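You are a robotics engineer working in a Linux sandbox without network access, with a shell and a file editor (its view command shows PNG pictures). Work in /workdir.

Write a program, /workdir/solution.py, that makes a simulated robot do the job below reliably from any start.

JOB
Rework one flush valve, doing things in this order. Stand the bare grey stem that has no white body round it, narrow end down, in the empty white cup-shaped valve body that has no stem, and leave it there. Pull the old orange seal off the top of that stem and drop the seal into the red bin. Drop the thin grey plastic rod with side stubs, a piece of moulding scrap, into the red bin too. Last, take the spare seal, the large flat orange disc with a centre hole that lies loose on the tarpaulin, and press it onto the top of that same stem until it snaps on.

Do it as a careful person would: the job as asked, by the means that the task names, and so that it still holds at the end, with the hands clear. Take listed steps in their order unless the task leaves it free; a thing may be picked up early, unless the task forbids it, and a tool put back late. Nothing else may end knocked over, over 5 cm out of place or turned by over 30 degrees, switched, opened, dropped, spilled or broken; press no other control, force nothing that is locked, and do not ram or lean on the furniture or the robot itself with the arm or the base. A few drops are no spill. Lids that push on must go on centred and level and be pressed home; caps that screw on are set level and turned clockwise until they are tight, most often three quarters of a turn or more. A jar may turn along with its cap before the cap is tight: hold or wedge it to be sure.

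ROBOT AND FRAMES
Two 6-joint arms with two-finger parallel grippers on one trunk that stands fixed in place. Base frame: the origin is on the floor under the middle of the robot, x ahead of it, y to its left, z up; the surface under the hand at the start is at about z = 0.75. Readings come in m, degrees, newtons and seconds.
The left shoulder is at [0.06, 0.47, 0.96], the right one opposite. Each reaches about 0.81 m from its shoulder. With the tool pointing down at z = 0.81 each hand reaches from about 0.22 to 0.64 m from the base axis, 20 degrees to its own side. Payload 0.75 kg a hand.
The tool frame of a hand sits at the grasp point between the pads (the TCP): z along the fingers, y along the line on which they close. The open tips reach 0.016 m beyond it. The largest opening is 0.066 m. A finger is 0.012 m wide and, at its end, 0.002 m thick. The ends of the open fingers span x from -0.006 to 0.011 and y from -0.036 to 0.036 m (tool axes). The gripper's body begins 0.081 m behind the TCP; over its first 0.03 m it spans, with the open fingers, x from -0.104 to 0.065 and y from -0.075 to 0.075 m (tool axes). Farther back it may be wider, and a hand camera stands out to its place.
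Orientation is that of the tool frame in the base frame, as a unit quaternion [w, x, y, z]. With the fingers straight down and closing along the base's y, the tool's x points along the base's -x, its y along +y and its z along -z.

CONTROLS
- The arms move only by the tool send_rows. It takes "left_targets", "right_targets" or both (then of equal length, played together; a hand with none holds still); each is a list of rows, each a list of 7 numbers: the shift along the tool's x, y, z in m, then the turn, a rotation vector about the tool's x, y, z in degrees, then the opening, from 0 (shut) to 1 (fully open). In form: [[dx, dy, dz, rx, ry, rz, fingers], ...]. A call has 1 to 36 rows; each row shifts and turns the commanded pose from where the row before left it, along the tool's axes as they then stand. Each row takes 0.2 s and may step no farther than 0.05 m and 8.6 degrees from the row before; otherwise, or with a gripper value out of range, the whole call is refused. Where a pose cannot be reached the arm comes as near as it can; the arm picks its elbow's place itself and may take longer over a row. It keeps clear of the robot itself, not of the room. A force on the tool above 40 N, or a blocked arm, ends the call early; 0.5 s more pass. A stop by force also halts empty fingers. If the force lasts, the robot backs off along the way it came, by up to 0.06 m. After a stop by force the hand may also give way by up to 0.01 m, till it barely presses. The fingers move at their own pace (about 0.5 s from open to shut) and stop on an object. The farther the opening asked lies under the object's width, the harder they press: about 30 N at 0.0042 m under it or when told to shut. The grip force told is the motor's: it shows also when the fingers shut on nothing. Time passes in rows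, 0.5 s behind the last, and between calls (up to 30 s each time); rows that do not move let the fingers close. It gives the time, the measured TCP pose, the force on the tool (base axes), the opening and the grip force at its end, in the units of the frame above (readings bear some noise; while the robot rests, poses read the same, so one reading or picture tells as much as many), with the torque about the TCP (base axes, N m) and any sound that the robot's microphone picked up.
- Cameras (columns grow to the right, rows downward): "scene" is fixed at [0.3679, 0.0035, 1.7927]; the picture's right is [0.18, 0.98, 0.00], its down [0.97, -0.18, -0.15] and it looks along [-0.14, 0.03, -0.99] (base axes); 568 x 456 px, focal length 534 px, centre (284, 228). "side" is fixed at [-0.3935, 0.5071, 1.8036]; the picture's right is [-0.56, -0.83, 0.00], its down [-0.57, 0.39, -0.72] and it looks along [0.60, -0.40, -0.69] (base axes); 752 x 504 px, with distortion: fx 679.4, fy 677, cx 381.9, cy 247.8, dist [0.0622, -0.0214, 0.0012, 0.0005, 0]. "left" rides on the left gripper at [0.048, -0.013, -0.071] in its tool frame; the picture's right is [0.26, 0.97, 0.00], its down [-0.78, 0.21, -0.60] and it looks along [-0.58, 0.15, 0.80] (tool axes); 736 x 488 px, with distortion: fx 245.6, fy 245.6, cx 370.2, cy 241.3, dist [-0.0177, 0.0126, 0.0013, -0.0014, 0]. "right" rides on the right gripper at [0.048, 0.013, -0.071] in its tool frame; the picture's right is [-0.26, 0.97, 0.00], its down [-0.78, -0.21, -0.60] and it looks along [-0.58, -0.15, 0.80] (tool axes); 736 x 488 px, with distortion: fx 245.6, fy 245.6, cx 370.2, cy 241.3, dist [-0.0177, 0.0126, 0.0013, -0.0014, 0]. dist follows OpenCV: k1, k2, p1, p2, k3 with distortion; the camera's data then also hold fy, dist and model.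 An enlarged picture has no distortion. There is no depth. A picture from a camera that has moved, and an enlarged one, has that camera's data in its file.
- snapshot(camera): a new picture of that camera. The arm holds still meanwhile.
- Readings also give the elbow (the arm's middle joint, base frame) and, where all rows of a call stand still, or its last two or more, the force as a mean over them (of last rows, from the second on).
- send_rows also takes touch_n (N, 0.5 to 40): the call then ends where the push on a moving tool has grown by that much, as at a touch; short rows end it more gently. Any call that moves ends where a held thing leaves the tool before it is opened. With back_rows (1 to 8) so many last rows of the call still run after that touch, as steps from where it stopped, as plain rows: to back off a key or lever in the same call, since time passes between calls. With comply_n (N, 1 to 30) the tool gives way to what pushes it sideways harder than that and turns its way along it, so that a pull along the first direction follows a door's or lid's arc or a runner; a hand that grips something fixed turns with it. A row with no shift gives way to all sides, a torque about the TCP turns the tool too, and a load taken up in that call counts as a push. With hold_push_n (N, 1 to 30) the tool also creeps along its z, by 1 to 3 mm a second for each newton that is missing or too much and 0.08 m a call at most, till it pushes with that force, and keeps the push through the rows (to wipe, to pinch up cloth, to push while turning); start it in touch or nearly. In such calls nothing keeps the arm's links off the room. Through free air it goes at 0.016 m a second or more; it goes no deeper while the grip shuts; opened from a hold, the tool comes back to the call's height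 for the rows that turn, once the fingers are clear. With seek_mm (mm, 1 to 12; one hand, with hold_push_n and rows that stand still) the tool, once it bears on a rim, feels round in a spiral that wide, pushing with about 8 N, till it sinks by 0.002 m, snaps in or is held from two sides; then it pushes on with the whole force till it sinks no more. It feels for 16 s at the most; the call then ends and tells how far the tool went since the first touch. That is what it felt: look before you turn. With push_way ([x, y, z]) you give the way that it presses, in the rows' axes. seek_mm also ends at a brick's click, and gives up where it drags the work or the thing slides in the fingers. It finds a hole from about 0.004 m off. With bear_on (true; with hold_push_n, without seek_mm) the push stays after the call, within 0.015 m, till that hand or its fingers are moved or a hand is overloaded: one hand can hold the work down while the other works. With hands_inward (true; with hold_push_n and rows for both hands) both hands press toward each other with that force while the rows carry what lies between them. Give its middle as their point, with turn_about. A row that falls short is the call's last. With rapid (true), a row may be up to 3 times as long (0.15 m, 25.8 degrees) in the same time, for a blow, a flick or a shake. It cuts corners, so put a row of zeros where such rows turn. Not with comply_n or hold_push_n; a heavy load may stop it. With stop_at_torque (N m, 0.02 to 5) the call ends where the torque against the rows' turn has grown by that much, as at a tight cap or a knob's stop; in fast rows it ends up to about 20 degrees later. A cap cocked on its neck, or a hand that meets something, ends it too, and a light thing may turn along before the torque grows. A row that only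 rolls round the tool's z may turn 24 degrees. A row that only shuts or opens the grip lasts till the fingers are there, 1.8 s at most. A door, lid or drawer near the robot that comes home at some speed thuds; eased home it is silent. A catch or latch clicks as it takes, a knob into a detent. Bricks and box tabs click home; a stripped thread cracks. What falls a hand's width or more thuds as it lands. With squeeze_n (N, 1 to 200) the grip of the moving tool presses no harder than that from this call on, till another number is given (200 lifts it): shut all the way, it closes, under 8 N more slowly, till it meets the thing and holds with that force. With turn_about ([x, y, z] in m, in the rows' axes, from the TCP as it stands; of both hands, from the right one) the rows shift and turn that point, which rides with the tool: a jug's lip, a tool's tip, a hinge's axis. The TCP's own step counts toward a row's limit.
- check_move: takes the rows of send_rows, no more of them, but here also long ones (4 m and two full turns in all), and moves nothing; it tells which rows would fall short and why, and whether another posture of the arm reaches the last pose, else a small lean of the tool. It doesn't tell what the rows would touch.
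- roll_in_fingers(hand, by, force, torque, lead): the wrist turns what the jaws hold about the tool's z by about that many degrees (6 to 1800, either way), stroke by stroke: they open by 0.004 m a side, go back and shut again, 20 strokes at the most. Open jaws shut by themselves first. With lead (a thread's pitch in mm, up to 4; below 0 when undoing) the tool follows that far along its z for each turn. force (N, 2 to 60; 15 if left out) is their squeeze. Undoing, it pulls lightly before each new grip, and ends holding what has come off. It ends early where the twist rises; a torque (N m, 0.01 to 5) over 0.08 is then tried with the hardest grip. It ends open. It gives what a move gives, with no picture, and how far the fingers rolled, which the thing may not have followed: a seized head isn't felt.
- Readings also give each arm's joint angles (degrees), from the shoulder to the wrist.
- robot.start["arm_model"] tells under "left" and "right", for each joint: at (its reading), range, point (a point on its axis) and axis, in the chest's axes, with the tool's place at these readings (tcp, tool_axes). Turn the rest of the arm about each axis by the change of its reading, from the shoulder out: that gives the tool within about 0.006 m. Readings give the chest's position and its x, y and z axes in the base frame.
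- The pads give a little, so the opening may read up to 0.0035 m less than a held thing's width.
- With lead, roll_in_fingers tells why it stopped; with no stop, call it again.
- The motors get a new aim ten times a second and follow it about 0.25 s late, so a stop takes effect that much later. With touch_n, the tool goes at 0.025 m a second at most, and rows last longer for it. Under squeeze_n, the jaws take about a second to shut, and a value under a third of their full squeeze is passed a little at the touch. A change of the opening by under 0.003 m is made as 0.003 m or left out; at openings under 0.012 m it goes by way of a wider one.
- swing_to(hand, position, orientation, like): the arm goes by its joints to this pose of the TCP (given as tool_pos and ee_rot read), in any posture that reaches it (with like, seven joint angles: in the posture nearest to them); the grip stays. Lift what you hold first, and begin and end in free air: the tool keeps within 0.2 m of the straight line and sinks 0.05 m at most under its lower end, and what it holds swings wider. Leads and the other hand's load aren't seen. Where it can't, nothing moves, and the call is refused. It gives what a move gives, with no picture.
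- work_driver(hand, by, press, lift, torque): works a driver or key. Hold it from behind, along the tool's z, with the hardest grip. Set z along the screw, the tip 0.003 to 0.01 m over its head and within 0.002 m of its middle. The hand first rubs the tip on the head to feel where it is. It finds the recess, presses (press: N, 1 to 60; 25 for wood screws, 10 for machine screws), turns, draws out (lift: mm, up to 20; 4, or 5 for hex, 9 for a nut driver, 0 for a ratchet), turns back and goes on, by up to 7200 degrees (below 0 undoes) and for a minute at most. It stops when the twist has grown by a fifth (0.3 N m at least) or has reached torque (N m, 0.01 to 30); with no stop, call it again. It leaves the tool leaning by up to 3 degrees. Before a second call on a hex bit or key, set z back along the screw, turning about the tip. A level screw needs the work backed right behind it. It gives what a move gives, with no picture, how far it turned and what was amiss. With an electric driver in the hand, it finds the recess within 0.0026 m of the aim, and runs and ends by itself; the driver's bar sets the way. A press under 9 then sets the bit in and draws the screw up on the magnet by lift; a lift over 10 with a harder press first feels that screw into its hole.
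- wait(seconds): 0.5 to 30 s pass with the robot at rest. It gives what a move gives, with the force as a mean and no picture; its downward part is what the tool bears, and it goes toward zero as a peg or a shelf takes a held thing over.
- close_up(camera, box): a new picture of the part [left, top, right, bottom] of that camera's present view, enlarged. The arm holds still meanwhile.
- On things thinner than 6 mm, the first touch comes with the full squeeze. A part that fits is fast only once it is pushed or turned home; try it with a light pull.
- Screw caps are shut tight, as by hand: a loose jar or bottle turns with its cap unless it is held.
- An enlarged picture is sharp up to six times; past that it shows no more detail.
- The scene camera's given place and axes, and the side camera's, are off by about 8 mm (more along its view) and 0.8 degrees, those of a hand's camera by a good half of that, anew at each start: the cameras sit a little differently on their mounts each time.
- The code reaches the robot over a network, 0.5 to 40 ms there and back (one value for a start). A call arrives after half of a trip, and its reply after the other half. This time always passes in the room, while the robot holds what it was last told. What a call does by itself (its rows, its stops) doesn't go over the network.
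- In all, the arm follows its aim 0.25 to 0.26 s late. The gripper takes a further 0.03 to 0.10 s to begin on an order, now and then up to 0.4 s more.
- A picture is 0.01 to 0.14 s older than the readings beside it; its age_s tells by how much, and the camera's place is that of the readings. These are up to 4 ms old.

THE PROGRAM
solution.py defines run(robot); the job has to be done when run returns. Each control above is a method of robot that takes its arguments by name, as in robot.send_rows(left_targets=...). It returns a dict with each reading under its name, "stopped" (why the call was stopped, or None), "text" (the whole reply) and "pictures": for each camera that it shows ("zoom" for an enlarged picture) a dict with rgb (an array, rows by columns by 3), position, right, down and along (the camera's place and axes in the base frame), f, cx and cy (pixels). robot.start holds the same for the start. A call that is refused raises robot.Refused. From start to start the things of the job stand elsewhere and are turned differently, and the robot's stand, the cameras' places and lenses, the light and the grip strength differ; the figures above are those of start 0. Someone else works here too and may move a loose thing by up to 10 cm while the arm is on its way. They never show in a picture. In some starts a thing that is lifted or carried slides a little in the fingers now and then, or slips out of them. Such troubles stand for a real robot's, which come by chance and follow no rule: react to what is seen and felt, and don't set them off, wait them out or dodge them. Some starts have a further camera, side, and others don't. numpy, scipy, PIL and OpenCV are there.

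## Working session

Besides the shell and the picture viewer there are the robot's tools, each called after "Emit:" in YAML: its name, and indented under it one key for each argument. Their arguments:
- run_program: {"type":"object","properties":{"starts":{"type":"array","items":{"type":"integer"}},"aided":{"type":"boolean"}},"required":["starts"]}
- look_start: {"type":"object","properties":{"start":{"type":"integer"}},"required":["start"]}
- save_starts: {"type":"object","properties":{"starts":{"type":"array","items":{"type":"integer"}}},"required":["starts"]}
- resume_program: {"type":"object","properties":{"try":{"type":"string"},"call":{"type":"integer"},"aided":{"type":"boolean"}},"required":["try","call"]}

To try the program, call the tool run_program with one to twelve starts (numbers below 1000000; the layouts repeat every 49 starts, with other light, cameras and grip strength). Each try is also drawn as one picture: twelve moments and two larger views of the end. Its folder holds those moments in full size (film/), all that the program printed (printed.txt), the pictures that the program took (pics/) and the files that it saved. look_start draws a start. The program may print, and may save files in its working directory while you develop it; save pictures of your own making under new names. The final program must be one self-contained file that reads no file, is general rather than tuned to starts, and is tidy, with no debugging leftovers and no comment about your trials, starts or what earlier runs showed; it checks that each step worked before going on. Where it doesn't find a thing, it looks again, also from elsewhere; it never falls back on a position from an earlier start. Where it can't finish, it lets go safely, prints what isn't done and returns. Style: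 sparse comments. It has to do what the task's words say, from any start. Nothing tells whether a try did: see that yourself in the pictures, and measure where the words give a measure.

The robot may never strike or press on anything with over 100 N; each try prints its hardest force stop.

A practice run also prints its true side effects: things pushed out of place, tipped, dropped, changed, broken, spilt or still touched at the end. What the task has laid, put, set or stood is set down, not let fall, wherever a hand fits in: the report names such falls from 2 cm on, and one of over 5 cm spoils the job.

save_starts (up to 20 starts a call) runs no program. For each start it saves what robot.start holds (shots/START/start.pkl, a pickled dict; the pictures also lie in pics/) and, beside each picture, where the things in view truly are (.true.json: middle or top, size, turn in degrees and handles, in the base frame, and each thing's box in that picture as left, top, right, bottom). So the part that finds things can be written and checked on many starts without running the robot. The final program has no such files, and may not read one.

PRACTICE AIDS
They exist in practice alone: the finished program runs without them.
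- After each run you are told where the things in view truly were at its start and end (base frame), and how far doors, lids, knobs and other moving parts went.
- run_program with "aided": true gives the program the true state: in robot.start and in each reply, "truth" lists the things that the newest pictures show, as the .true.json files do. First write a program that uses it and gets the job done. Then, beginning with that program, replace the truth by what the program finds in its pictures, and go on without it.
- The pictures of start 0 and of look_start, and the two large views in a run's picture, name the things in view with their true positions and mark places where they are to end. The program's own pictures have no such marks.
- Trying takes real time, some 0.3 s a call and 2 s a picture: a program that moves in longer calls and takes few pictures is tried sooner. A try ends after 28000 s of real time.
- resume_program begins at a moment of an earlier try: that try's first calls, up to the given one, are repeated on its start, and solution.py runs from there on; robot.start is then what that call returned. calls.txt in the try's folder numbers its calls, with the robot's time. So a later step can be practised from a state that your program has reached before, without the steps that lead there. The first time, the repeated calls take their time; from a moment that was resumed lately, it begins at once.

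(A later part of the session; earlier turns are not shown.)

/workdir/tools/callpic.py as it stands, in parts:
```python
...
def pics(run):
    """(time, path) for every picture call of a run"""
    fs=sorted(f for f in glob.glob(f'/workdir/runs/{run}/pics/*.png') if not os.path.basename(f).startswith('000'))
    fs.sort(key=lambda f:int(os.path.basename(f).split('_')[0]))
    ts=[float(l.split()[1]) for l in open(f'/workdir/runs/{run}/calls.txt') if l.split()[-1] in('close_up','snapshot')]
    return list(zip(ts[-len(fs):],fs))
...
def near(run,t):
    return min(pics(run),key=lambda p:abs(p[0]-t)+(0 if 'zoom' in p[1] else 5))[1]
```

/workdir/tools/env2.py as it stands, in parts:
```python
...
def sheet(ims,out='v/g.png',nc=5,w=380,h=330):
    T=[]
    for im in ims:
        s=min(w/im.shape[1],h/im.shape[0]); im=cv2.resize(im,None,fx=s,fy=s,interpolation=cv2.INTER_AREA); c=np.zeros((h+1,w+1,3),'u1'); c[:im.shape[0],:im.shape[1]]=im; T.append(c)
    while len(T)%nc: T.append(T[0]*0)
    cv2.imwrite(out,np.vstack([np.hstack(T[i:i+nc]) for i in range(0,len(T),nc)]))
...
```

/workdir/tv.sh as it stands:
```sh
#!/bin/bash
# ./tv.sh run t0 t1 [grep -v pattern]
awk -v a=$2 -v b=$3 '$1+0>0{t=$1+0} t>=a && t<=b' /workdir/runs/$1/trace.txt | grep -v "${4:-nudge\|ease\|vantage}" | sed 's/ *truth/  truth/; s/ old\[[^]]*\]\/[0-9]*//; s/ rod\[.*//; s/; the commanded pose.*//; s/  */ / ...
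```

```bash
cd /workdir && cat src/b_vision.py
```

```text
# ---------------------------------------------------------------- seeing

def blur(image, sigma):
    return cv2.GaussianBlur(image, (0, 0), sigma)


def sample(image, uv):
    return map_coordinates(image, [uv[..., 1], uv[..., 0]], order=1, mode="nearest")


def peaks(score, count, spacing):
    score = score.copy()
    for _ in range(count):
        i, j = np.unravel_index(score.argmax(), score.shape)
        yield i, j, score[i, j]
        score[max(0, i - spacing):i + spacing, max(0, j - spacing):j + spacing] = -9


def edges(image, uv, normal, reach):
    """The steepest rise along each normal, to a fraction of a pixel, and its height."""
    offsets = np.arange(-reach, reach + 0.1, 0.25)
    line = uv[:, None] + offsets[None, :, None] * normal[:, None]
    rise = sample(image, line + normal[:, None]) - sample(image, line - normal[:, None])
    best = rise.argmax(1)
    i, j = np.arange(len(best)), np.clip(best, 2, len(offsets) - 3)
    a, b, c = rise[i, j - 2], rise[i, j], rise[i, j + 2]
    shift = offsets[j] + 0.5 * np.clip((a - c) / np.minimum(2 * (a - 2 * b + c), -1e-9), -1, 1)
    return uv + shift[:, None] * normal, b * (j == best)


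class View:
    """A picture with the pose of its camera."""

    def __init__(self, picture, axes=None, place=None):
        self.rgb = picture["rgb"]
        self.size = np.array(self.rgb.shape[1::-1])
        given = np.column_stack([picture["right"], picture["down"], picture["along"]])
        self.axes = given if axes is None else axes
        self.place = np.array(picture["position"], float) if place is None else place
        self.focal = np.array([picture["f"], picture.get("fy", picture["f"])])
        self.middle = np.array([picture["cx"], picture["cy"]])
        self.dist = picture.get("dist")

    def pixels(self, rays):
        xy = rays[..., :2] / np.maximum(rays[..., 2:], 1e-3)
        if self.dist is not None:
            k1, k2, p1, p2, k3 = self.dist
            x, y = xy[..., 0], xy[..., 1]
            r = np.minimum(x * x + y * y, 4)
            xy = np.stack([x * k + 2 * p1 * x * y + p2 * (r + 2 * x * x),
                           y * k + p1 * (r + 2 * y * y) + 2 * p2 * x * y], -1)
        return xy * self.focal + self.middle

    def project(self, points):
        return self.pixels((np.asarray(points) - self.place) @ self.axes)

    def inside(self, uv, margin=0):
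        return ((uv > margin) & (uv < self.size - 1 - margin)).all(-1)

    def scale(self, point):
        return self.focal[0] / max((point - self.place) @ self.axes[:, 2], 0.03)

    def paint(self, name):
        r, g, b = cv2.split(self.rgb.astype("f4"))
        if name == "pale":
            return np.minimum(np.minimum(r, g), b) / 255
        amount = {"red": r - g, "orange": np.minimum(r - b, 4 * (g - b)),
                  "crimson": r - g - 2 * np.maximum(g - b - 0.05 * r, 0)}[name]
        return np.clip(amount / (r + 40), 0, 1)

    def plan(self, image, z, area, cell):
        """The image laid flat on the plane at height z: values, where seen, and the points."""
        (x0, y0), (x1, y1) = area
        x, y = np.meshgrid(np.arange(x0, x1, cell), np.arange(y0, y1, cell), indexing="ij")
        points = np.stack([x, y, np.full_like(x, z)], -1)
        uv = self.project(points)
        smooth = blur(image, np.clip(0.4 * cell * self.scale(points.mean((0, 1))), 0.3, 3))
        return sample(smooth, uv), self.inside(uv), points


def around(point, radius):
    return point[:2] - radius, point[:2] + radius


def circle(radius, count):
    a = np.linspace(0, 2 * np.pi, count, endpoint=False)
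    return radius * np.c_[np.cos(a), np.sin(a), 0 * a]


def painted_share(view, paint, centre, radius):
    """The share of a level circle that shows this colour."""
    uv = view.project(centre + circle(radius, 36))
    return np.mean((sample(view.paint(paint), uv) > 0.25) & view.inside(uv))


def clutter_round(view, centre):
    """Points that fill the white things lying round a place, taken to be about as high as they are wide."""
    flat, seen, points = view.plan(view.paint("pale"), TABLE + 0.04, around(centre, 0.25), 0.008)
    white = (flat > np.percentile(flat, 30) + 0.25) & seen
    white = cv2.morphologyEx(white.astype("u1"), cv2.MORPH_OPEN, np.ones((2, 2)))
    height = 0.025 + 0.02 * cv2.distanceTransform(white, cv2.DIST_L2, 3)
    return np.concatenate([points[(white > 0) & (height > z)] + (z - 0.04) * UP for z in np.arange(0.01, 0.11, 0.01)])


def silhouette(view, part, centre, axis, count=120):
    """Points on a round part's outline, in its own frame, and their outward normals in the view."""
    points = np.concatenate([circle(radius, 180) + z * UP for radius, z in part.outline])
    uv = view.project(points @ tilt_to(axis).T + centre)
    hull = cv2.convexHull(uv.astype("f4"), returnPoints=False)[:, 0]
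    hull = np.r_[hull, hull[0]]
    sides = np.diff(uv[hull], axis=0)
    lengths = np.linalg.norm(sides, axis=1) + 1e-9
    bridging = abs(np.diff(hull // 180)) > 1
    ends = np.cumsum(lengths * ~bridging)
    along = (np.arange(count) + 0.5) / count * ends[-1]
    i = np.searchsorted(ends, along)
    w = ((ends[i] - along) / lengths[i])[:, None]
    return (points[hull[i]] * w + points[hull[i + 1]] * (1 - w),
            np.c_[sides[i, 1], -sides[i, 0]] / lengths[i, None])


def fit_round(view, image, part, centre, axis=UP, rigid=0):
    """Centre and axis of a round part from its outline; fit is the share of the outline found.

    The axis is kept as given for the first rigid of the five passes."""
    base, state = tilt_to(axis), np.r_[centre, 0, 0]

    def place(points, s):
        return view.project(points @ tilt_to(unit(base @ [s[3], s[4], 1])).T + s[:3])

    widest = np.clip(0.004 * view.scale(centre), 3, 14)
    for k, reach in enumerate([*np.geomspace(widest, 2.5, 4), 2.5]):
        points, out = silhouette(view, part, state[:3], unit(base @ [state[3], state[4], 1]))
        found, rise = edges(image, place(points, state), -out, reach)
        ok = (rise > 0.04) & view.inside(found, 3)
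        if ok.sum() < 25:
            return None
        free = np.array([1, 1, 1, k >= rigid, k >= rigid])
        result = least_squares(
            lambda s: np.r_[((place(points[ok], s * free) - found[ok]) * out[ok]).sum(1), s[3:] * 3],
            state, x_scale=[1e-3] * 3 + [0.02] * 2, loss="cauchy", f_scale=max(0.5, reach / 6),
            max_nfev=25)
        state = result.x * free
    return SimpleNamespace(centre=state[:3], axis=unit(base @ [state[3], state[4], 1]),
                           fit=(abs(result.fun[:-2]) < 1).sum() / len(points))


def locate_round(view, part, guess, span, axis=UP, rigid=3):
    """The round part within span of a guess, whatever its height."""
    image = view.paint(part.paint)
    distance, radius = norm(guess - view.place), part.outline[1][0]
    ray = unit(guess - view.place)
    across = unit(np.cross(view.axes[:, 1], ray))
    steps = np.arange(-span, span + 1e-9, radius / 10)
    depths = min(0.18 * distance, span) * np.linspace(-1, 1, 7)
    shifts = np.stack(np.meshgrid(steps, steps, depths), -1)
    shifts = shifts.reshape(-1, 3) @ np.array([across, np.cross(ray, across), ray])
    points, out = silhouette(view, part, guess, axis, 32)
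    width = max(1.5, 0.1 * radius * view.scale(guess))
    soft = blur(image, width / 2)
    uv = view.project((points @ tilt_to(axis).T + guess)[None] + shifts[:, None])
    step = np.clip(sample(soft, uv - width * out) - sample(soft, uv + width * out), -0.2, 0.2)
    score = (step * view.inside(uv)).mean(1).reshape(-1, len(depths))
    starts = shifts.reshape(-1, len(depths), 3)[score.argmax(0), np.arange(len(depths))]
    starts, sharp, fits = starts[np.argsort(-score.max(0))], blur(image, 1), []
    for shift in (*starts, 0):
        found = fit_round(view, sharp, part, guess + shift, axis, rigid)
        if found and norm(found.centre - guess) < 1.5 * span + 0.005:
            fits.append(found)
            if found.fit > 0.8:
                break
    return max(fits, key=lambda found: found.fit, default=None)


def find_round(view, part, area=BENCH):
    """All such parts that stand upright at their proper height on the bench, the best first."""
    cell, radius, image = 0.002, part.outline[1][0], view.paint(part.paint)
    flat, seen, points = view.plan(image, TABLE + part.height, area, cell)
    slope = np.gradient(blur(flat, 1))
    size = np.hypot(*slope) + 0.02
    x, y = np.mgrid[-26:27, -26:27] * cell
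    r = np.hypot(x, y) + 1e-9
    ring = np.exp(-0.5 * ((r - radius) / cell) ** 2)
    score = sum(cv2.filter2D((g * seen / size).astype("f4"), -1, -ring * k / r / ring.sum(),
                             borderType=cv2.BORDER_CONSTANT) for g, k in zip(slope, (x, y)))
    parts, sharp = [], blur(image, 0.8)
    for i, j, value in peaks(score, 8, 12):
        fits = [fit_round(view, sharp, part, points[i, j], rigid=k) for k in (5, 2) if value > 0.2]
        fits = [f for f in fits if f and f.fit > 0.6 and degrees_between(f.axis, UP) < 12]
        if not fits:
            continue
        found = max(fits, key=lambda f: f.fit)
        ray = found.centre - view.place
        if abs(found.centre[2] - points[i, j, 2]) > 0.02 + 0.05 * norm(ray):
            continue
        if part.paint == "orange" and np.median(sample(image, view.project(found.centre + circle(0.013, 24)))) < 0.3:
            continue
        found.centre = view.place + ray * (points[i, j, 2] - view.place[2]) / ray[2]
        found.rank = found.fit + value
        if found.rank > 1.15 and all(norm(found.centre - other.centre) > 0.015 for other in parts):
            parts.append(found)
    return sorted(parts, key=lambda found: -found.rank)


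def find_peg(seal, z):
    """The peg's top at height z, from its rim and its dark collar as seen through the seal's hole."""
    view, out = seal.view, circle(1, 72)
    image = np.log(blur(view.paint("pale"), 0.8) + 0.05)

    def contrast(centres, radius, margin):
        rays = centres[:, None] + radius * out - view.place
        seen = True
        for face in (-0.5, 0.5):
            hole = seal.centre + face * SEAL_THICKNESS * seal.axis - view.place
            through = rays * (hole @ seal.axis / (rays @ seal.axis))[..., None]
            seen = seen & (np.linalg.norm(through - hole, axis=-1) < PEG_RADIUS - margin)
        inner, outer = (sample(image, view.project(view.place + rays + d * out)) for d in (-0.00025, 0.00025))
        return (np.tanh((inner - outer) / 0.4) * seen).sum(1)

    best = seal.centre * FLAT + z * UP
    for span, step in ((0.008, 0.00025), (0.0005, 0.00005)):
        x, y = np.mgrid[-span:span + 1e-9:step, -span:span + 1e-9:step].reshape(2, -1)
        centres = best + np.c_[x, y, 0 * x]
        score = (contrast(centres, PEG_RADIUS, 0.0003) - 1.5 * contrast(centres - 0.0035 * UP, COLLAR_RADIUS, 0.0007)
                 - 700 * np.linalg.norm((centres - seal.centre) * FLAT, axis=1))
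        best = centres[score.argmax()]
    return SimpleNamespace(centre=best) if score.max() > 8 else None


def off_peg(seal, z):
    """How far a seal that rests on the peg lies off its middle. A peg just beyond the hole shows no edge."""
    miss = (seal.centre - (find_peg(seal, z) or seal).centre) * FLAT
    away = unit((seal.centre - seal.view.place) * FLAT)
    return miss - 0.001 * away * (abs(miss @ away) < 0.0006)


def has_sunk(seal):
    """Whether the peg has come up through the seal's hole, and so hides the hole's far wall."""
    away = unit(np.cross(seal.axis, np.cross(seal.centre - seal.view.place, seal.axis)))
    wall = [seal.centre - 0.0006 * seal.axis + PEG_RADIUS * turn(a * seal.axis) @ away
            for a in np.linspace(-0.6, 0.6, 15)]
    return np.median(sample(seal.view.paint("red"), seal.view.project(wall))) < 0.25


def find_rods(view, area, shortest=0.085):
    """Thin pale rods on the table, the best first: centre, direction and seen length."""
    cell = 0.001
    flat, seen, points = view.plan(view.paint("pale"), TABLE + SPRUE_RADIUS, area, cell)
    ridge = cv2.morphologyEx(np.log(flat + 0.04), cv2.MORPH_TOPHAT,
                             cv2.getStructuringElement(cv2.MORPH_ELLIPSE, (17, 17)))
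    rods, red = [], view.paint("red")
    for level in (0.3, 0.4, 0.5, 0.65, 0.8):
        count, labels, stats, _ = cv2.connectedComponentsWithStats(((ridge > level) & seen).astype("u1"))
        for k in range(1, count):
            if not 150 < stats[k, cv2.CC_STAT_AREA] < 1100:
                continue
            blob = labels == k
            middle = points[blob].mean(0)
            along, across, _ = np.linalg.svd(points[blob] - middle, full_matrices=False)[2]
            s, t = (points[blob] - middle) @ along, (points[blob] - middle) @ across
            length = np.ptp(s)
            if not shortest < length < 0.116 or t.std() > 0.0032:
                continue
            centre = middle + along * (s.max() + s.min()) / 2
            line = centre + np.linspace(-0.4, 0.4, 20)[:, None] * length * along
            on, left, right = (sample(flat, ((line + d * across)[:, :2] - area[0])[:, ::-1] / cell)
                               for d in (0, 0.009, -0.009))
            contrast = np.percentile(np.log((on + 0.04) / (np.maximum(left, right) + 0.04)), 25)
            rank = contrast - 10 * abs(length - SPRUE_LENGTH) - abs(contrast / 2 - level) / 4
            grey = np.median(sample(red, view.project(line))) < 0.12
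            if grey and np.median(on) > 0.25 and contrast > 0.3 and rank > 0:
                rods.append(SimpleNamespace(centre=centre, axis=along, length=length, rank=rank))
    return sorted(rods, key=lambda rod: -rod.rank)


def bin_corners(centre, yaw, margin=0):
    shape = [(x * w, y * w, z) for x, y in product((-0.5, 0.5), repeat=2) for z, w in ((0, 0.94), (1, 0.99))]
    return (shape * (BIN_SIZE + 2 * margin * FLAT)) @ turn(yaw * UP).T + [centre[0], centre[1], TABLE]


def bin_shadow(view, centre, yaw, margin=0):
    mask = np.zeros(view.rgb.shape[:2], "u1")
    corners = view.project(bin_corners(centre, yaw, margin)).astype("i4")
    return cv2.fillConvexPoly(mask, cv2.convexHull(corners), 1) > 0


def bin_colour(view):
    return cv2.morphologyEx((view.paint("crimson") > 0.3).astype("u1"), cv2.MORPH_OPEN, np.ones((3, 3)))


def bin_has_moved(view, known):
    """Whether red shows outside the bin's known place; an arm over the bin does not mislead this."""
    near, far = (bin_shadow(view, known.centre, known.yaw, margin) for margin in (0.02, 0.08))
    return bin_colour(view)[far & ~near].sum() > 0.001 * view.scale(known.centre) ** 2


def find_bin(view):
    red = bin_colour(view)
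    flat, seen, points = view.plan(red.astype("f4"), TABLE + 0.06, BENCH, 0.005)
    share = cv2.boxFilter((flat * seen).astype("f4"), -1, (41, 41), borderType=cv2.BORDER_CONSTANT)
    i, j, value = next(peaks(share, 1, 1))
    if value < 0.4:
        return None
    count, labels, stats, _ = cv2.connectedComponentsWithStats(red)
    parts = [k for k in np.unique(labels[bin_shadow(view, points[i, j], 0)])
             if k and stats[k, cv2.CC_STAT_AREA] > 60]
    outline = cv2.convexHull(np.argwhere(np.isin(labels, parts))[:, ::-1].astype("f4"))[:, 0]
    ways = circle(1, 72)[:, :2].T
    extent = (outline @ ways).max(0)
    whole = view.inside(outline[(outline @ ways).argmax(0)], 2)

    def misfit(s):
        return ((view.project(bin_corners(s, s[2])) @ ways).max(0) - extent)[whole]

    tolerance = 0.004 * view.scale(points[i, j])
    result = min((least_squares(misfit, [*points[i, j, :2], yaw], x_scale=[0.01, 0.01, 0.1],
                                loss="cauchy", f_scale=tolerance) for yaw in np.arange(4) * np.pi / 4),
                 key=lambda r: r.cost)
    fit = (abs(result.fun) < 2 * tolerance).sum() / len(whole)
    return SimpleNamespace(centre=np.r_[result.x[:2], TABLE], yaw=result.x[2], fit=fit) if fit > 0.5 else None


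def fingertip_outline(gap):
    points, tangents = [], []
    for side in (-1, 1):
        y = side * gap / 2
        corners = np.array([[0.0130, y + side * 0.01065, -0.006], [0.0084, y + side * 0.0013, 0.016],
                            [0.0084, y, 0.016], [-0.0018, y, 0.016],
                            [-0.0091, y + side * 0.00195, -0.006]])
        for a, b, count in ((0, 1, 14), (2, 3, 10), (3, 4, 14)):
            for w in np.linspace(0.12, 0.88, count):
                points.append(corners[a] * (1 - w) + corners[b] * w)
                tangents.append(side * unit(corners[b] - corners[a]))
    return np.array(points), np.array(tangents)


def fit_mount(views, gaps):
    """A hand camera's true pose in the tool frame, from where it sees the fingertips."""
    shots = []
    for view, gap in zip(views, gaps):
        points, tangents = fingertip_outline(gap)
        way = view.project(points + 1e-4 * tangents) - view.project(points)
        normals = np.c_[-way[:, 1], way[:, 0]] / np.linalg.norm(way, axis=1)[:, None]
        shots.append((view, (points - view.place) @ view.axes, normals,
                      np.log(view.rgb.max(2).astype("f4") + 12)))
    shifts = np.mgrid[-14:14.1:0.8, -12:12.1:0.8, -26:26:2].reshape(3, -1).T / 1000
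    score = 0
    for view, rays, normals, image in shots:
        uv, soft = view.pixels(rays[None, ::2] - shifts[:, None]), blur(image, 2.5)
        step = sample(soft, uv + 4 * normals[::2]) - sample(soft, uv - 4 * normals[::2])
        score = score + np.clip(step, -0.3, 0.3).mean(1)
    error = np.r_[shifts[score.argmax()], 0, 0, 0]
    spread = np.array([0.006, 0.006, 0.012, 0.009, 0.009, 0.009])

    def place(view, rays, e):
        return view.pixels((rays - e[:3]) @ turn(e[3:]))

    for reach in (10, 6, 3):
        found = [edges(blur(image, 1), place(view, rays, error), normals, reach)
                 for view, rays, normals, image in shots]
        result = least_squares(
            lambda e: np.concatenate([((place(view, rays, e) - uv) * normals).sum(1)[rise > 0.1]
                                      for (view, rays, normals, _), (uv, rise) in zip(shots, found)]
                                     + [e / spread]),
            error, x_scale=1e-3, loss="soft_l1", f_scale=0.7)
        error = result.x
    view = views[0]
    return SimpleNamespace(axes=view.axes @ turn(error[3:]), place=view.place + view.axes @ error[:3],
                           fit=(abs(result.fun[:-6]) < 1).sum() / sum(len(shot[1]) for shot in shots))
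```

```bash
cd /workdir && python3 - <<'E'
from tools.env2 import *
from tools.callpic import *
P=[(t,p) for t,p in pics('064_start1199') if 423<t<452 or 553<t<598]
for t,p in P: print(t,os.path.basename(p))
ims=[]
for t,p in P:
    im=cv2.imread(p); cv2.putText(im,str(t),(5,30),0,1,(0,255,0),2); ims.append(im)
sheet(ims,nc=3,w=520,h=430)
E
```

```text
451.1 575_zoom.png
553.2 697_zoom.png
586.5 737_zoom.png
590.8 739_zoom.png
591.0 740_zoom.png
594.1 745_zoom.png
594.3 746_zoom.png
```

View /workdir/v/g.png

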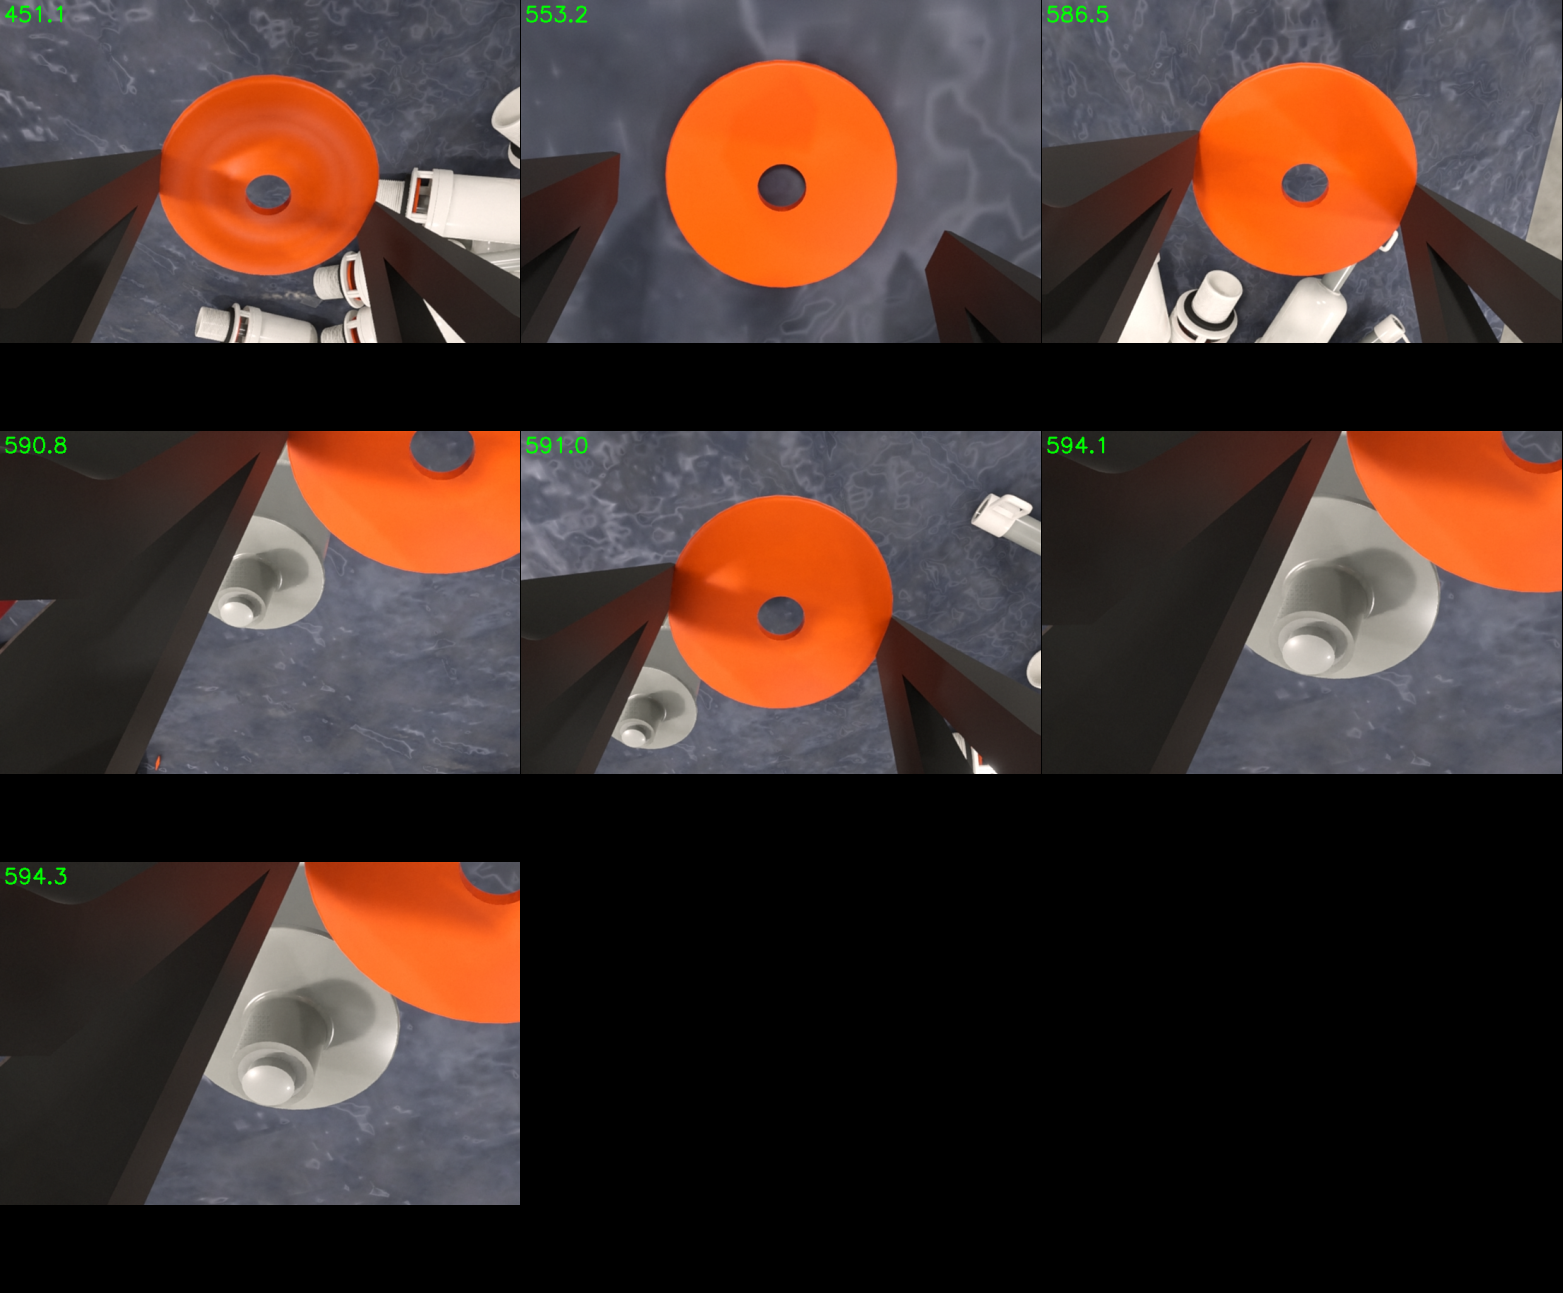

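```bash
cd /workdir && for f in $(grep -l "held thing left" runs/*/trace.txt); do echo "== $f"; grep -B2 -A9 "TEXT.*held thing left" $f | grep -v "nudge\|Trouble\|recovered\|fingers\|grasp\|vantage" | sed 's/; the commanded.*//; s/  */ /g' | cut -c1-130 | awk '/held thing/{n=0} {n++} n<5' ; done | head -120
```

```text
== runs/030_start1000/trace.txt
 319.2 L locate SEAL [0.3084 0.4312 1.1248] d [-0. -0. -0.1] n [ 9.1 -0.5] fit 0.88
 321.7 TEXT call 345 heard: thud
 321.7 TEXT call 345 stopped in row 4 (left hand): the held thing left the tool
 321.7 L ease [0.3551 0.3545 1.1188] F [ 0.4 -1.3 1.9]
Not done: pressing the spare seal on.
== runs/030_start983/trace.txt
 324.7 L track [0.4981 0.2456 1.04 ] err [ 1.3 -1.4 1.9] off [-0.5 1.7 16.2] F [ -5.4 2.5 -10.6]
 327.5 TEXT call 385 heard: thud, thud
 327.5 TEXT call 385 stopped in row 8 (left hand): the held thing left the tool
 327.5 L ease [0.3111 0.4326 1.1439] F [-0.3 1. -0.2]
 330.0 L glance spare[0.2918 0.4298 0.752 ]
 330.0 L glance bare stem[0.3418 0.2213 0.962 ]
== runs/032_start983/trace.txt
 664.7 L ease [0.413 0.3649 0.7653] F [11.1 -3.3 0. ]
 667.1 TEXT call 858 stops so far: 1, the hardest at 40 N
 667.1 TEXT call 858 stopped in row 2 (left hand): the held thing left the tool
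 667.1 L ease [0.4111 0.3658 0.7773] F [-0.8 0.1 -0.6]
 667.1 L ease [0.4111 0.3658 0.7773] F [-0.8 0.1 -0.6]
 670.2 L track [0.4111 0.3658 0.8073] err [-0.7 0.2 -0.1] off [ 2.2 -0.5 9.3] F [14.6 -4. -8.7]
 827.8 TEXT call 1071 stopped in row 6 (left hand): the held thing left the tool
 827.8 L ease [0.3253 0.3574 1.1165] F [ 2.5 -2.2 3.2]
 truth stem[0.35, 0.222, 0.869]/0 cup[0.349, 0.222, 0.809]/0 old[0.304, -0.141, 0.756]/0 spare[0.327, 0.333, 0.752]/0 rod[0.274, -
 truth stem[0.35, 0.222, 0.869]/0 cup[0.349, 0.222, 0.809]/0 old[0.304, -0.141, 0.756]/0 spare[0.327, 0.333, 0.752]/0 rod[0.274, -
== runs/033_start983/trace.txt
CARRY 3 11s [ 0.5 -0. 0.5] [ 1. -0.] 0.0558
 70.8 TEXT call 72 heard: thud
 70.8 TEXT call 72 stopped in row 7 (left hand): the held thing left the tool
CARRY trouble the left arm stopped: stopped in row 7 (left hand): the held thing left the tool; the comm
 70.8 L ease [0.423 0.3986 1.0712] F [ 2.4 -0.1 1.9]
 73.9 L glance spare[0.3952 0.4062 0.752 ]
 81.6 L track [0.3981 0.4056 0.886 ] err [0.9 0.1 0. ] off [-3.8 0.4 -7.6] F [ 3.2 -0.1 7.3]
== runs/036_start983/trace.txt
 537.7 TEXT call 646 heard: thud, thud
 537.7 TEXT call 646 stopped in row 13 (left hand): the held thing left the tool
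 537.7 L ease [0.3866 0.1954 1.0779] F [-3.1 2.2 -2.2]
 truth stem[0.347, 0.222, 0.869]/0 cup[0.347, 0.223, 0.809]/0 old[0.304, -0.141, 0.756]/0 spare[0.507, 0.322, 1.048]/1 rod[0.274, 
 truth stem[0.347, 0.222, 0.869]/0 cup[0.347, 0.223, 0.809]/0 old[0.304, -0.141, 0.756]/0 spare[0.507, 0.322, 1.048]/1 rod[0.274, 
== runs/038_start983/trace.txt
 367.9 TEXT call 431 heard: thud
 367.9 TEXT call 431 stopped in row 10 (left hand): the held thing left the tool
 367.9 L ease [0.3319 0.303 1.0818] F [ 1.1 -1.2 2.8]
 371.0 L glance spare[0.2689 0.3789 0.752 ]
 371.0 L glance bare stem[0.3418 0.2213 0.962 ]
== runs/039_start983/trace.txt
 390.2 L locate SEAL [0.3448 0.2213 0.9937] d [-0. 0. -0.] n [ 0.2 -0.2] fit 0.91
 peg [ 0.8 -0.2 -5.4]
 392.0 TEXT call 465 stopped in row 1 (left hand): the held thing left the tool
 392.0 L ease [0.3455 0.2217 1.0095] F [-3.5 3.4 -3.7]
 truth stem[0.347, 0.223, 0.869]/0 cup[0.346, 0.223, 0.809]/0 old[0.304, -0.141, 0.756]/0 spare[0.345, 0.225, 0.988]/159 rod[0.274
 truth stem[0.347, 0.223, 0.869]/0 cup[0.346, 0.223, 0.809]/0 old[0.304, -0.141, 0.756]/0 spare[0.345, 0.225, 0.988]/159 rod[0.274
== runs/041_start983/trace.txt
 532.1 TEXT call 597 heard: thud, thud
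 532.1 TEXT call 597 stopped in row 1 (left hand): the held thing left the tool
 532.1 L ease [0.3668 0.1862 1.0176] F [-4. 4.4 -3.7]
 truth stem[0.313, 0.345, 0.78]/91 cup[0.324, 0.317, 0.785]/86 old[0.304, -0.141, 0.756]/0 spare[0.4, 0.102, 0.752]/0 rod[0.274, -
 truth stem[0.313, 0.345, 0.78]/91 cup[0.324, 0.317, 0.785]/86 old[0.304, -0.141, 0.756]/0 spare[0.4, 0.102, 0.752]/0 rod[0.274, -
== runs/045_start1131/trace.txt
 314.1 L ease [0.501 0.2541 0.7635] F [ 1.6 -1.3 0.5]
 317.4 TEXT call 371 stopped in row 2 (left hand): the held thing left the tool
 317.4 L ease [0.4997 0.255 0.785 ] F [ 6.7 -2.5 0.8]
 317.4 L ease [0.4997 0.255 0.785 ] F [ 6.7 -2.5 0.8]
 321.4 L track [0.4997 0.255 0.815 ] err [0.5 0.6 2.1] off [ 5.2 -2.1 14.3] F [ 8.9 -4.3 -5.7]
 368.1 TEXT call 426 stopped in row 3 (left hand): the held thing left the tool
 368.1 L ease [0.5021 0.2535 0.8313] F [ 5.7 -2.4 0.8]
 368.1 L ease [0.5021 0.2535 0.8313] F [ 5.7 -2.4 0.8]
 371.3 L track [0.5021 0.2535 0.8613] err [ 2.5 -1.6 2.8] off [ 2.3 0.7 13.5] F [11.2 -6. -5.4]
== runs/045_start1133/trace.txt
 372.8 TEXT call 421 heard: thud
 372.8 TEXT call 421 stopped in row 2 (left hand): the held thing left the tool
 372.8 L ease [0.3971 0.2209 1.0786] F [-2.2 1.7 -2.1]
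 375.6 L glance spare[0.4081 0.232 0.752 ]
 377.8 L glance bare stem[0.3564 0.2263 0.962 ]
== runs/045_start1150/trace.txt
 474.7 L locate SEAL [0.4383 0.212 1.0571] d [ 0. -0. -0.] n [ 0.7 -0.6] fit 0.91
 478.3 TEXT call 521 heard: thud, thud
 478.3 TEXT call 521 stopped in row 12 (left hand): the held thing left the tool
 478.3 L ease [0.3525 0.3567 1.1247] F [-7.2 2.4 -6. ]
 483.3 L glance spare[0.3571 0.1176 0.752 ]
 485.2 L glance bare stem[0.44 0.2229 0.962 ]
== runs/045_start1161/trace.txt
 397.2 TEXT call 423 heard: thud, thud
 397.2 TEXT call 423 stopped in row 2 (left hand): the held thing left the tool
 397.2 L ease [0.3787 0.1963 1.0552] F [-2.9 2.5 -2.5]
 400.9 L glance spare[0.3788 0.0063 0.752 ]
 400.9 L glance bare stem[0.3567 0.2373 0.962 ]
 528.6 TEXT call 572 stopped in row 1 (left hand): the held thing left the tool
 528.6 L ease [0.3044 0.4353 1.1457] F [-2.7 0.5 -1.4]
 531.9 L glance spare[0.3211 0.4287 0.752 ]
 533.9 L glance bare stem[0.3566 0.2373 0.962 ]
== runs/064_start1199/trace.txt
 453.0 TEXT call 534 heard: thud
 453.0 TEXT call 534 stopped in row 4 (left hand): the held thing left the tool
 453.0 L ease [0.5036 0.2978 1.0818] F [-13.8 6.8 -10. ]
 456.7 L glance spare[0.567 0.1573 0.752 ]
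 469.4 L track [0.5759 0.2027 0.8877] err [ 0.8 -0.1 0.3] off [-3.2 -1.2 -8.4] F [ 3.2 -0.2 5.6]
 597.7 TEXT call 702 stopped in row 2 (left hand): the held thing left the tool
 597.7 L ease [0.4302 0.2532 1.0318] F [-6.8 4.2 -3.6]
 598.6 TEXT call 703 heard: thud, thud
 617.2 L glance spareNone
```

```bash
cd /workdir && ./tv.sh 064_start1182 15 260 "nudge\|ease\|fingers\|track" | head -70
```

```text
 16.4 L locate CUP [0.3479 0.2186 0.8684] d [0.6 1.5 0.4] n [0.5 3.9] fit 0.99
 19.4 L locate CUP [0.3487 0.2189 0.8693] d [0.7 0.4 0.9] n [-0. -0.] fit 0.99
 21.7 L locate SEAL [0.4293 0.0798 0.9868] d [3.1 4.4 1.8] n [1.2 1. ] fit 0.90
 24.6 L locate SEAL [0.429 0.0792 0.987 ] d [-0.4 -0.6 0.2] n [-0.6 -0.3] fit 0.88
 28.6 L locate SEAL [0.4289 0.0785 0.9872] d [-0.1 -0.7 0.2] n [-0.3 0.2] fit 0.88
 43.4 L locate CUP NONE [0.3487 0.2189 0.8693]
Trouble: the cup is not where it was.
 45.2 L recovered at call 44 load stem
 46.9 L glance cup[0.3473 0.2171 0.868 ]
 49.1 L locate CUP NONE [0.3473 0.2171 0.868 ]
Trouble: the cup is not where it was.
 50.1 L recovered at call 49 load stem
 51.9 L glance cup[0.3516 0.2236 0.868 ]
 54.1 L locate CUP NONE [0.3516 0.2236 0.868 ]
Trouble: the cup is not where it was.
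 55.1 L recovered at call 54 load stem
 56.9 L glance cup[0.3473 0.2171 0.868 ]
 59.1 L locate CUP NONE [0.3473 0.2171 0.868 ]
Trouble: the cup is not where it was.
 60.1 L recovered at call 59 load stem
 61.8 L glance cup[0.3516 0.2236 0.868 ]
 64.0 L locate CUP NONE [0.3516 0.2236 0.868 ]
Trouble: the cup is not where it was.
 65.0 L recovered at call 64 load stem
 66.7 L glance cup[0.3473 0.2171 0.868 ]
 69.0 L locate CUP NONE [0.3473 0.2171 0.868 ]
Trouble: the cup is not where it was.
 70.0 L recovered at call 69 load stem
 71.8 L glance cup[0.3516 0.2236 0.868 ]
 74.1 L locate CUP [0.3573 0.2137 0.8696] d [ 5.7 -9.9 1.6] n [-1.3 -1.5] fit 0.51
 77.1 L locate SEAL [0.353 0.2204 1.1359] d [0.3 0.4 0.2] n [ 0.3 -0.7] fit 0.82
 90.3 L bear at [ 3.6 -3. 10.7] free 11.9 F [ 5.9 -4.7 20.9] off [ -4.2 3.5 -18.6]
 90.3 L locate SEAL [0.3611 0.2106 0.9972] d [ 0.1 -0.1 -0. ] n [ 0.7 -0.9] fit 0.78
 95.1 L locate SEAL [0.3606 0.2113 1.0092] d [-0.1 0.1 0.2] n [ 1. -0.7] fit 0.77
 95.1 L locate CUP NONE [0.3573 0.2137 0.8696]
 104.5 L bear at [ 1.2 -1.3 10.3] free 12.9 F [-4.4 4. 21.8] off [ -2.5 3.3 -26.8]
 104.5 L locate SEAL [0.3586 0.2123 0.9968] d [ 0. -0.1 -0. ] n [-0.1 -0.1] fit 0.74
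 110.2 L locate SEAL [0.3581 0.2121 1.0094] d [-0. 0.1 0.1] n [-1.3 1.1] fit 0.74
 110.2 L locate CUP NONE [0.3573 0.2137 0.8696]
 121.5 L bear at [ 1.2 -1.9 8.7] free 13.7 F [ 5.6 -7.1 21.5] off [ -1. 6.1 -16.8]
 121.5 L locate SEAL [0.3563 0.2138 0.9953] d [-0. 0. 0.1] n [ 0.7 -0.5] fit 0.78
 126.2 L locate SEAL [0.3559 0.218 1.0042] d [ 0. -0. -0.] n [ 1.6 -1.6] fit 0.82
 126.2 L locate CUP NONE [0.3573 0.2137 0.8696]
 132.9 L bear at [ 1.9 -1.6 10.3] free 12.1 F [ 6.9 -5.6 20.7] off [ -2.7 4.3 -15.6]
 132.9 L locate SEAL [0.3596 0.2078 0.9969] d [ 0. -0. 0.] n [0.2 0.1] fit 0.79
 136.3 L locate SEAL [0.3586 0.2088 1.0086] d [-0. 0. 0.1] n [ 0.7 -0.5] fit 0.77
 136.3 L locate CUP NONE [0.3573 0.2137 0.8696]
 146.4 L bear at [ 0.8 -1. 9.6] free 14.5 F [-4.6 3.6 24. ] off [ -3.6 3.9 -27.4]
 146.4 L locate SEAL [0.3613 0.2167 0.9962] d [ 0.1 -0.1 -0. ] n [0.2 0. ] fit 0.73
 151.9 L locate SEAL [0.3563 0.2204 1.0005] d [-0. 0.1 0.1] n [-0.1 -0.1] fit 0.78
 151.9 L locate CUP [0.3549 0.2271 0.87 ] d [-2.4 13.4 0.4] n [0. 0.] fit 0.26
 161.1 L bear at [ 1.6 -0.1 0.2] free 7.3 F [ 5.3 -1.9 13.4] off [ -2.5 0.6 -10.3]
 161.1 L locate SEAL [0.3506 0.2259 0.9869] d [-0. -0. -0.] n [ 0.3 -0.4] fit 0.79
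 163.6 L locate SEAL [0.3516 0.2296 0.9865] d [ 3.5 4.4 -0.1] n [0. 0.] fit 0.69
 165.2 L locate SEAL [0.3539 0.2316 0.9863] d [ 2.3 2.1 -0.2] n [0. 0.] fit 0.67
 166.2 L locate SEAL [0.3537 0.2314 0.9865] d [-0.2 -0.3 0.2] n [0. 0.] fit 0.64
 170.1 L locate SEAL [0.3535 0.2312 0.9863] d [-0.2 -0.2 -0.2] n [0. 0.] fit 0.73
 173.9 L locate SEAL [0.3536 0.231 0.9863] d [ 0.1 -0.2 0. ] n [0. 0.] fit 0.74
 178.0 L let go
 179.8 L locate SEAL [0.3523 0.2292 0.9852] d [-2.6 2.1 -1.5] n [0.8 0.1] fit 0.92
 179.8 L locate CUP [0.3534 0.2281 0.8696] d [ 1. -1. 1.5] n [0. 0.] fit 0.56
== stand_stem done at call 227, 180 s
 181.8 L glance bin[ 0.3139 -0.1741 0.75 ]
 181.8 L glance spare[0.4958 0.1965 0.752 ] sprue[0.3395 0.0802 0.753 ]
 185.1 L locate SEAL [0.3526 0.229 0.9852] d [ 0.3 -0.2 -0. ] n [-0. -0.] fit 0.89
 185.1 L locate CUP [0.3526 0.2288 0.8695] d [ 0. -0.2 1.4] n [0. 0.] fit 0.58
 187.8 L locate SEAL [0.3514 0.2299 0.9841] d [-1.3 0.9 -1.1] n [-0.2 0.4] fit 0.94
 190.6 L locate SEAL [0.351 0.2298 0.9841] d [-0.3 -0.1 0. ] n [-0.1 -0.3] fit 0.96
 195.4 L locate SEAL [0.3513 0.23 0.9841] d [ 0.3 0.2 -0. ] n [-0.2 0.1] fit 1.00
 208.6 L bear at [ 2.2 -1.9 -0.4] free 4 F [ 7.8 -7.9 14.2] off [-1.3 0.8 -6.2]
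```

```bash
cd /workdir && for r in runs/064_*; do echo "$r: $(awk '/== bin_sprue/{f=1} f' $r/trace.txt | grep -A3 'vantage' | grep 'vantage\|FLANGE' | sed 's/.*vantage/V/; s/.*FLANGE NONE.*/none/; s/.*FLANGE.* fit/f/' | tr -s ' ' | tr '\n' ' ' | cut -c1-200)"; done
```

```text
runs/064_start1182: V [ 0. -80. 95.] f 0.72 V [ 0. -65. 50.] f 0.80 V [ 12. -32.9 42. ] f 0.58 
runs/064_start1183: V [53.6 45. 95. ] f 0.78 V [-23.9 -65.8 50. ] f 0.68 V [29.5 5.2 42. ] f 0.52 
runs/064_start1186: V [38.6 46. 95. ] f 0.88 V [ 9.6 -54.2 50. ] f 0.73 V [18.8 -6.8 42. ] f 0.46 
runs/064_start1187: V [ 30. -52. 95.] f 0.91 V [51.7 18.8 50. ] f 0.78 V [29.5 -5.2 42. ] f 0.58 
runs/064_start1188: V [35. 0. 95.] f 0.88 V [44.3 7.8 50. ] f 0.78 V [20. 0. 42.] f 0.47 
runs/064_start1190: V [50. 0. 95.] f 0.80 V [49.2 8.7 50. ] f 0.75 V [ 21.7 -12.5 42. ] f 0.49 
runs/064_start1192: V [37.5 65. 95. ] f 0.93 V [ 0. -60. 50.] f 0.82 V [24.6 4.3 42. ] f 0.46 
runs/064_start1193: V [46. 38.6 95. ] f 0.91 V [46. 38.6 50. ] f 0.88 V [24.6 4.3 42. ] f 0.48 
runs/064_start1194: V [50. 0. 95.] f 0.77 V [49.2 8.7 50. ] f 0.72 V [24.6 4.3 42. ] f 0.41 
runs/064_start1199: V [38.6 46. 95. ] V [-80.3 95.8 95. ] f 0.57 V [-45. 77.9 50. ] none f 0.54 V [29.5 5.2 42. ] 
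runs/064_start1203: V [38.6 46. 95. ] f 0.93 V [42.1 35.4 50. ] f 0.88 V [18.8 -6.8 42. ] f 0.57 
runs/064_start1210: V [ 27.5 -47.6 95. ] f 0.90 V [ 18.8 -51.7 50. ] f 0.72 V [ 19.2 -16.1 42. ] f 0.44 
```

```bash
cd /workdir && python3 - <<'E'
from tools.env2 import *
from tools.callpic import *
ims=[]
for t in (19.4,43.4,49.1,74.1,95.1,151.9):
    p=near('064_start1182',t+0.15)
    print(t,p)
    im=cv2.imread(p); cv2.putText(im,str(t),(5,30),0,1,(0,255,0),2); ims.append(im)
sheet(ims,nc=3,w=480,h=430)
E
for r in runs/064_*; do echo "$r: $(awk '/== stand_stem/{exit} 1' $r/trace.txt | grep 'CUP' | sed 's/.*CUP NONE.*/none/; s/.* d \[\([^]]*\)\].* fit/[\1] f/' | tr -s ' ' | tr '\n' ' ' | cut -c1-200)"; done
```

```text
19.4 /workdir/runs/064_start1182/pics/021_zoom.png
43.4 /workdir/runs/064_start1182/pics/049_zoom.png
49.1 /workdir/runs/064_start1182/pics/055_zoom.png
74.1 /workdir/runs/064_start1182/pics/083_zoom.png
95.1 /workdir/runs/064_start1182/pics/113_zoom.png
151.9 /workdir/runs/064_start1182/pics/207_zoom.png
runs/064_start1182: [0.6 1.5 0.4] f 0.99 [0.7 0.4 0.9] f 0.99 none none none none none none [ 5.7 -9.9 1.6] f 0.51 none none none none [-2.4 13.4 0.4] f 0.26 [ 1. -1. 1.5] f 0.56 
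runs/064_start1183: [-11.7 -31.5 -0.4] f 0.97 [ 3. -2.5 0.6] f 0.97 [-6.3 6.7 -0.4] f 0.85 [2.3 0.2 1.4] f 0.57 
runs/064_start1186: [15. 9. -2.] f 0.98 [0.2 0.8 0.4] f 0.97 [-2.8 -0.7 -0.6] f 0.97 [-0.2 1. 0.8] f 0.51 
runs/064_start1187: [-7.1 14.6 2.5] f 0.95 [-0.4 -0. 0.2] f 0.95 [-0.7 2.1 -1.3] f 0.85 [-1. 0.8 2.6] f 0.52 
runs/064_start1188: [-25.1 -5.4 -1.3] f 0.99 [2.4 3.7 1. ] f 0.98 [-1.4 -8.4 3.8] f 0.73 [ 1.9 -0.5 0.8] f 0.58 
runs/064_start1190: [24.4 -4.7 -2.2] f 0.98 [0.9 2.7 2.2] f 0.97 [-5.2 2. -1.3] f 0.97 [ 0.3 -1. 0.4] f 0.53 
runs/064_start1192: [ 13.3 -29.1 -1.3] f 1.00 [1.6 2.6 1.7] f 1.00 [-0.5 -0.5 -0.1] f 0.71 [ 3.5 -0.8 0.4] f 0.47 
runs/064_start1193: [ -4.1 -21.4 -1. ] f 1.00 [0.7 5.1 1.2] f 1.00 [ 7.4 -13.9 5.5] f 0.79 [ 0.6 -0.8 1.2] f 0.58 
runs/064_start1194: [-6.1 2.7 2.3] f 0.98 [-0.3 -0. 0. ] f 0.97 [-0.4 0.3 -0.8] f 0.95 [0.4 1.3 1.1] f 0.53 
runs/064_start1199: [-2. -3.4 4.9] f 1.00 [ 0.7 -1.5 1.2] f 1.00 [-3.8 2.6 -1.5] f 0.74 [ 3.7 6.4 -0.3] f 0.33 [2. 0.7 0.9] f 0.56 
runs/064_start1203: [ 3.5 5.5 -3.9] f 1.00 [0.8 0.4 1.4] f 1.00 [ 3.1 -8.8 -4.4] f 0.66 none [ 1.2 -0.9 -0. ] f 0.61 
runs/064_start1210: [ 10.7 -18.6 0.9] f 0.99 [-0.4 1.9 1.8] f 0.98 [ 4.7 -0.4 -0.6] f 0.82 [ 0. -0.9 1.1] f 0.60 
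```

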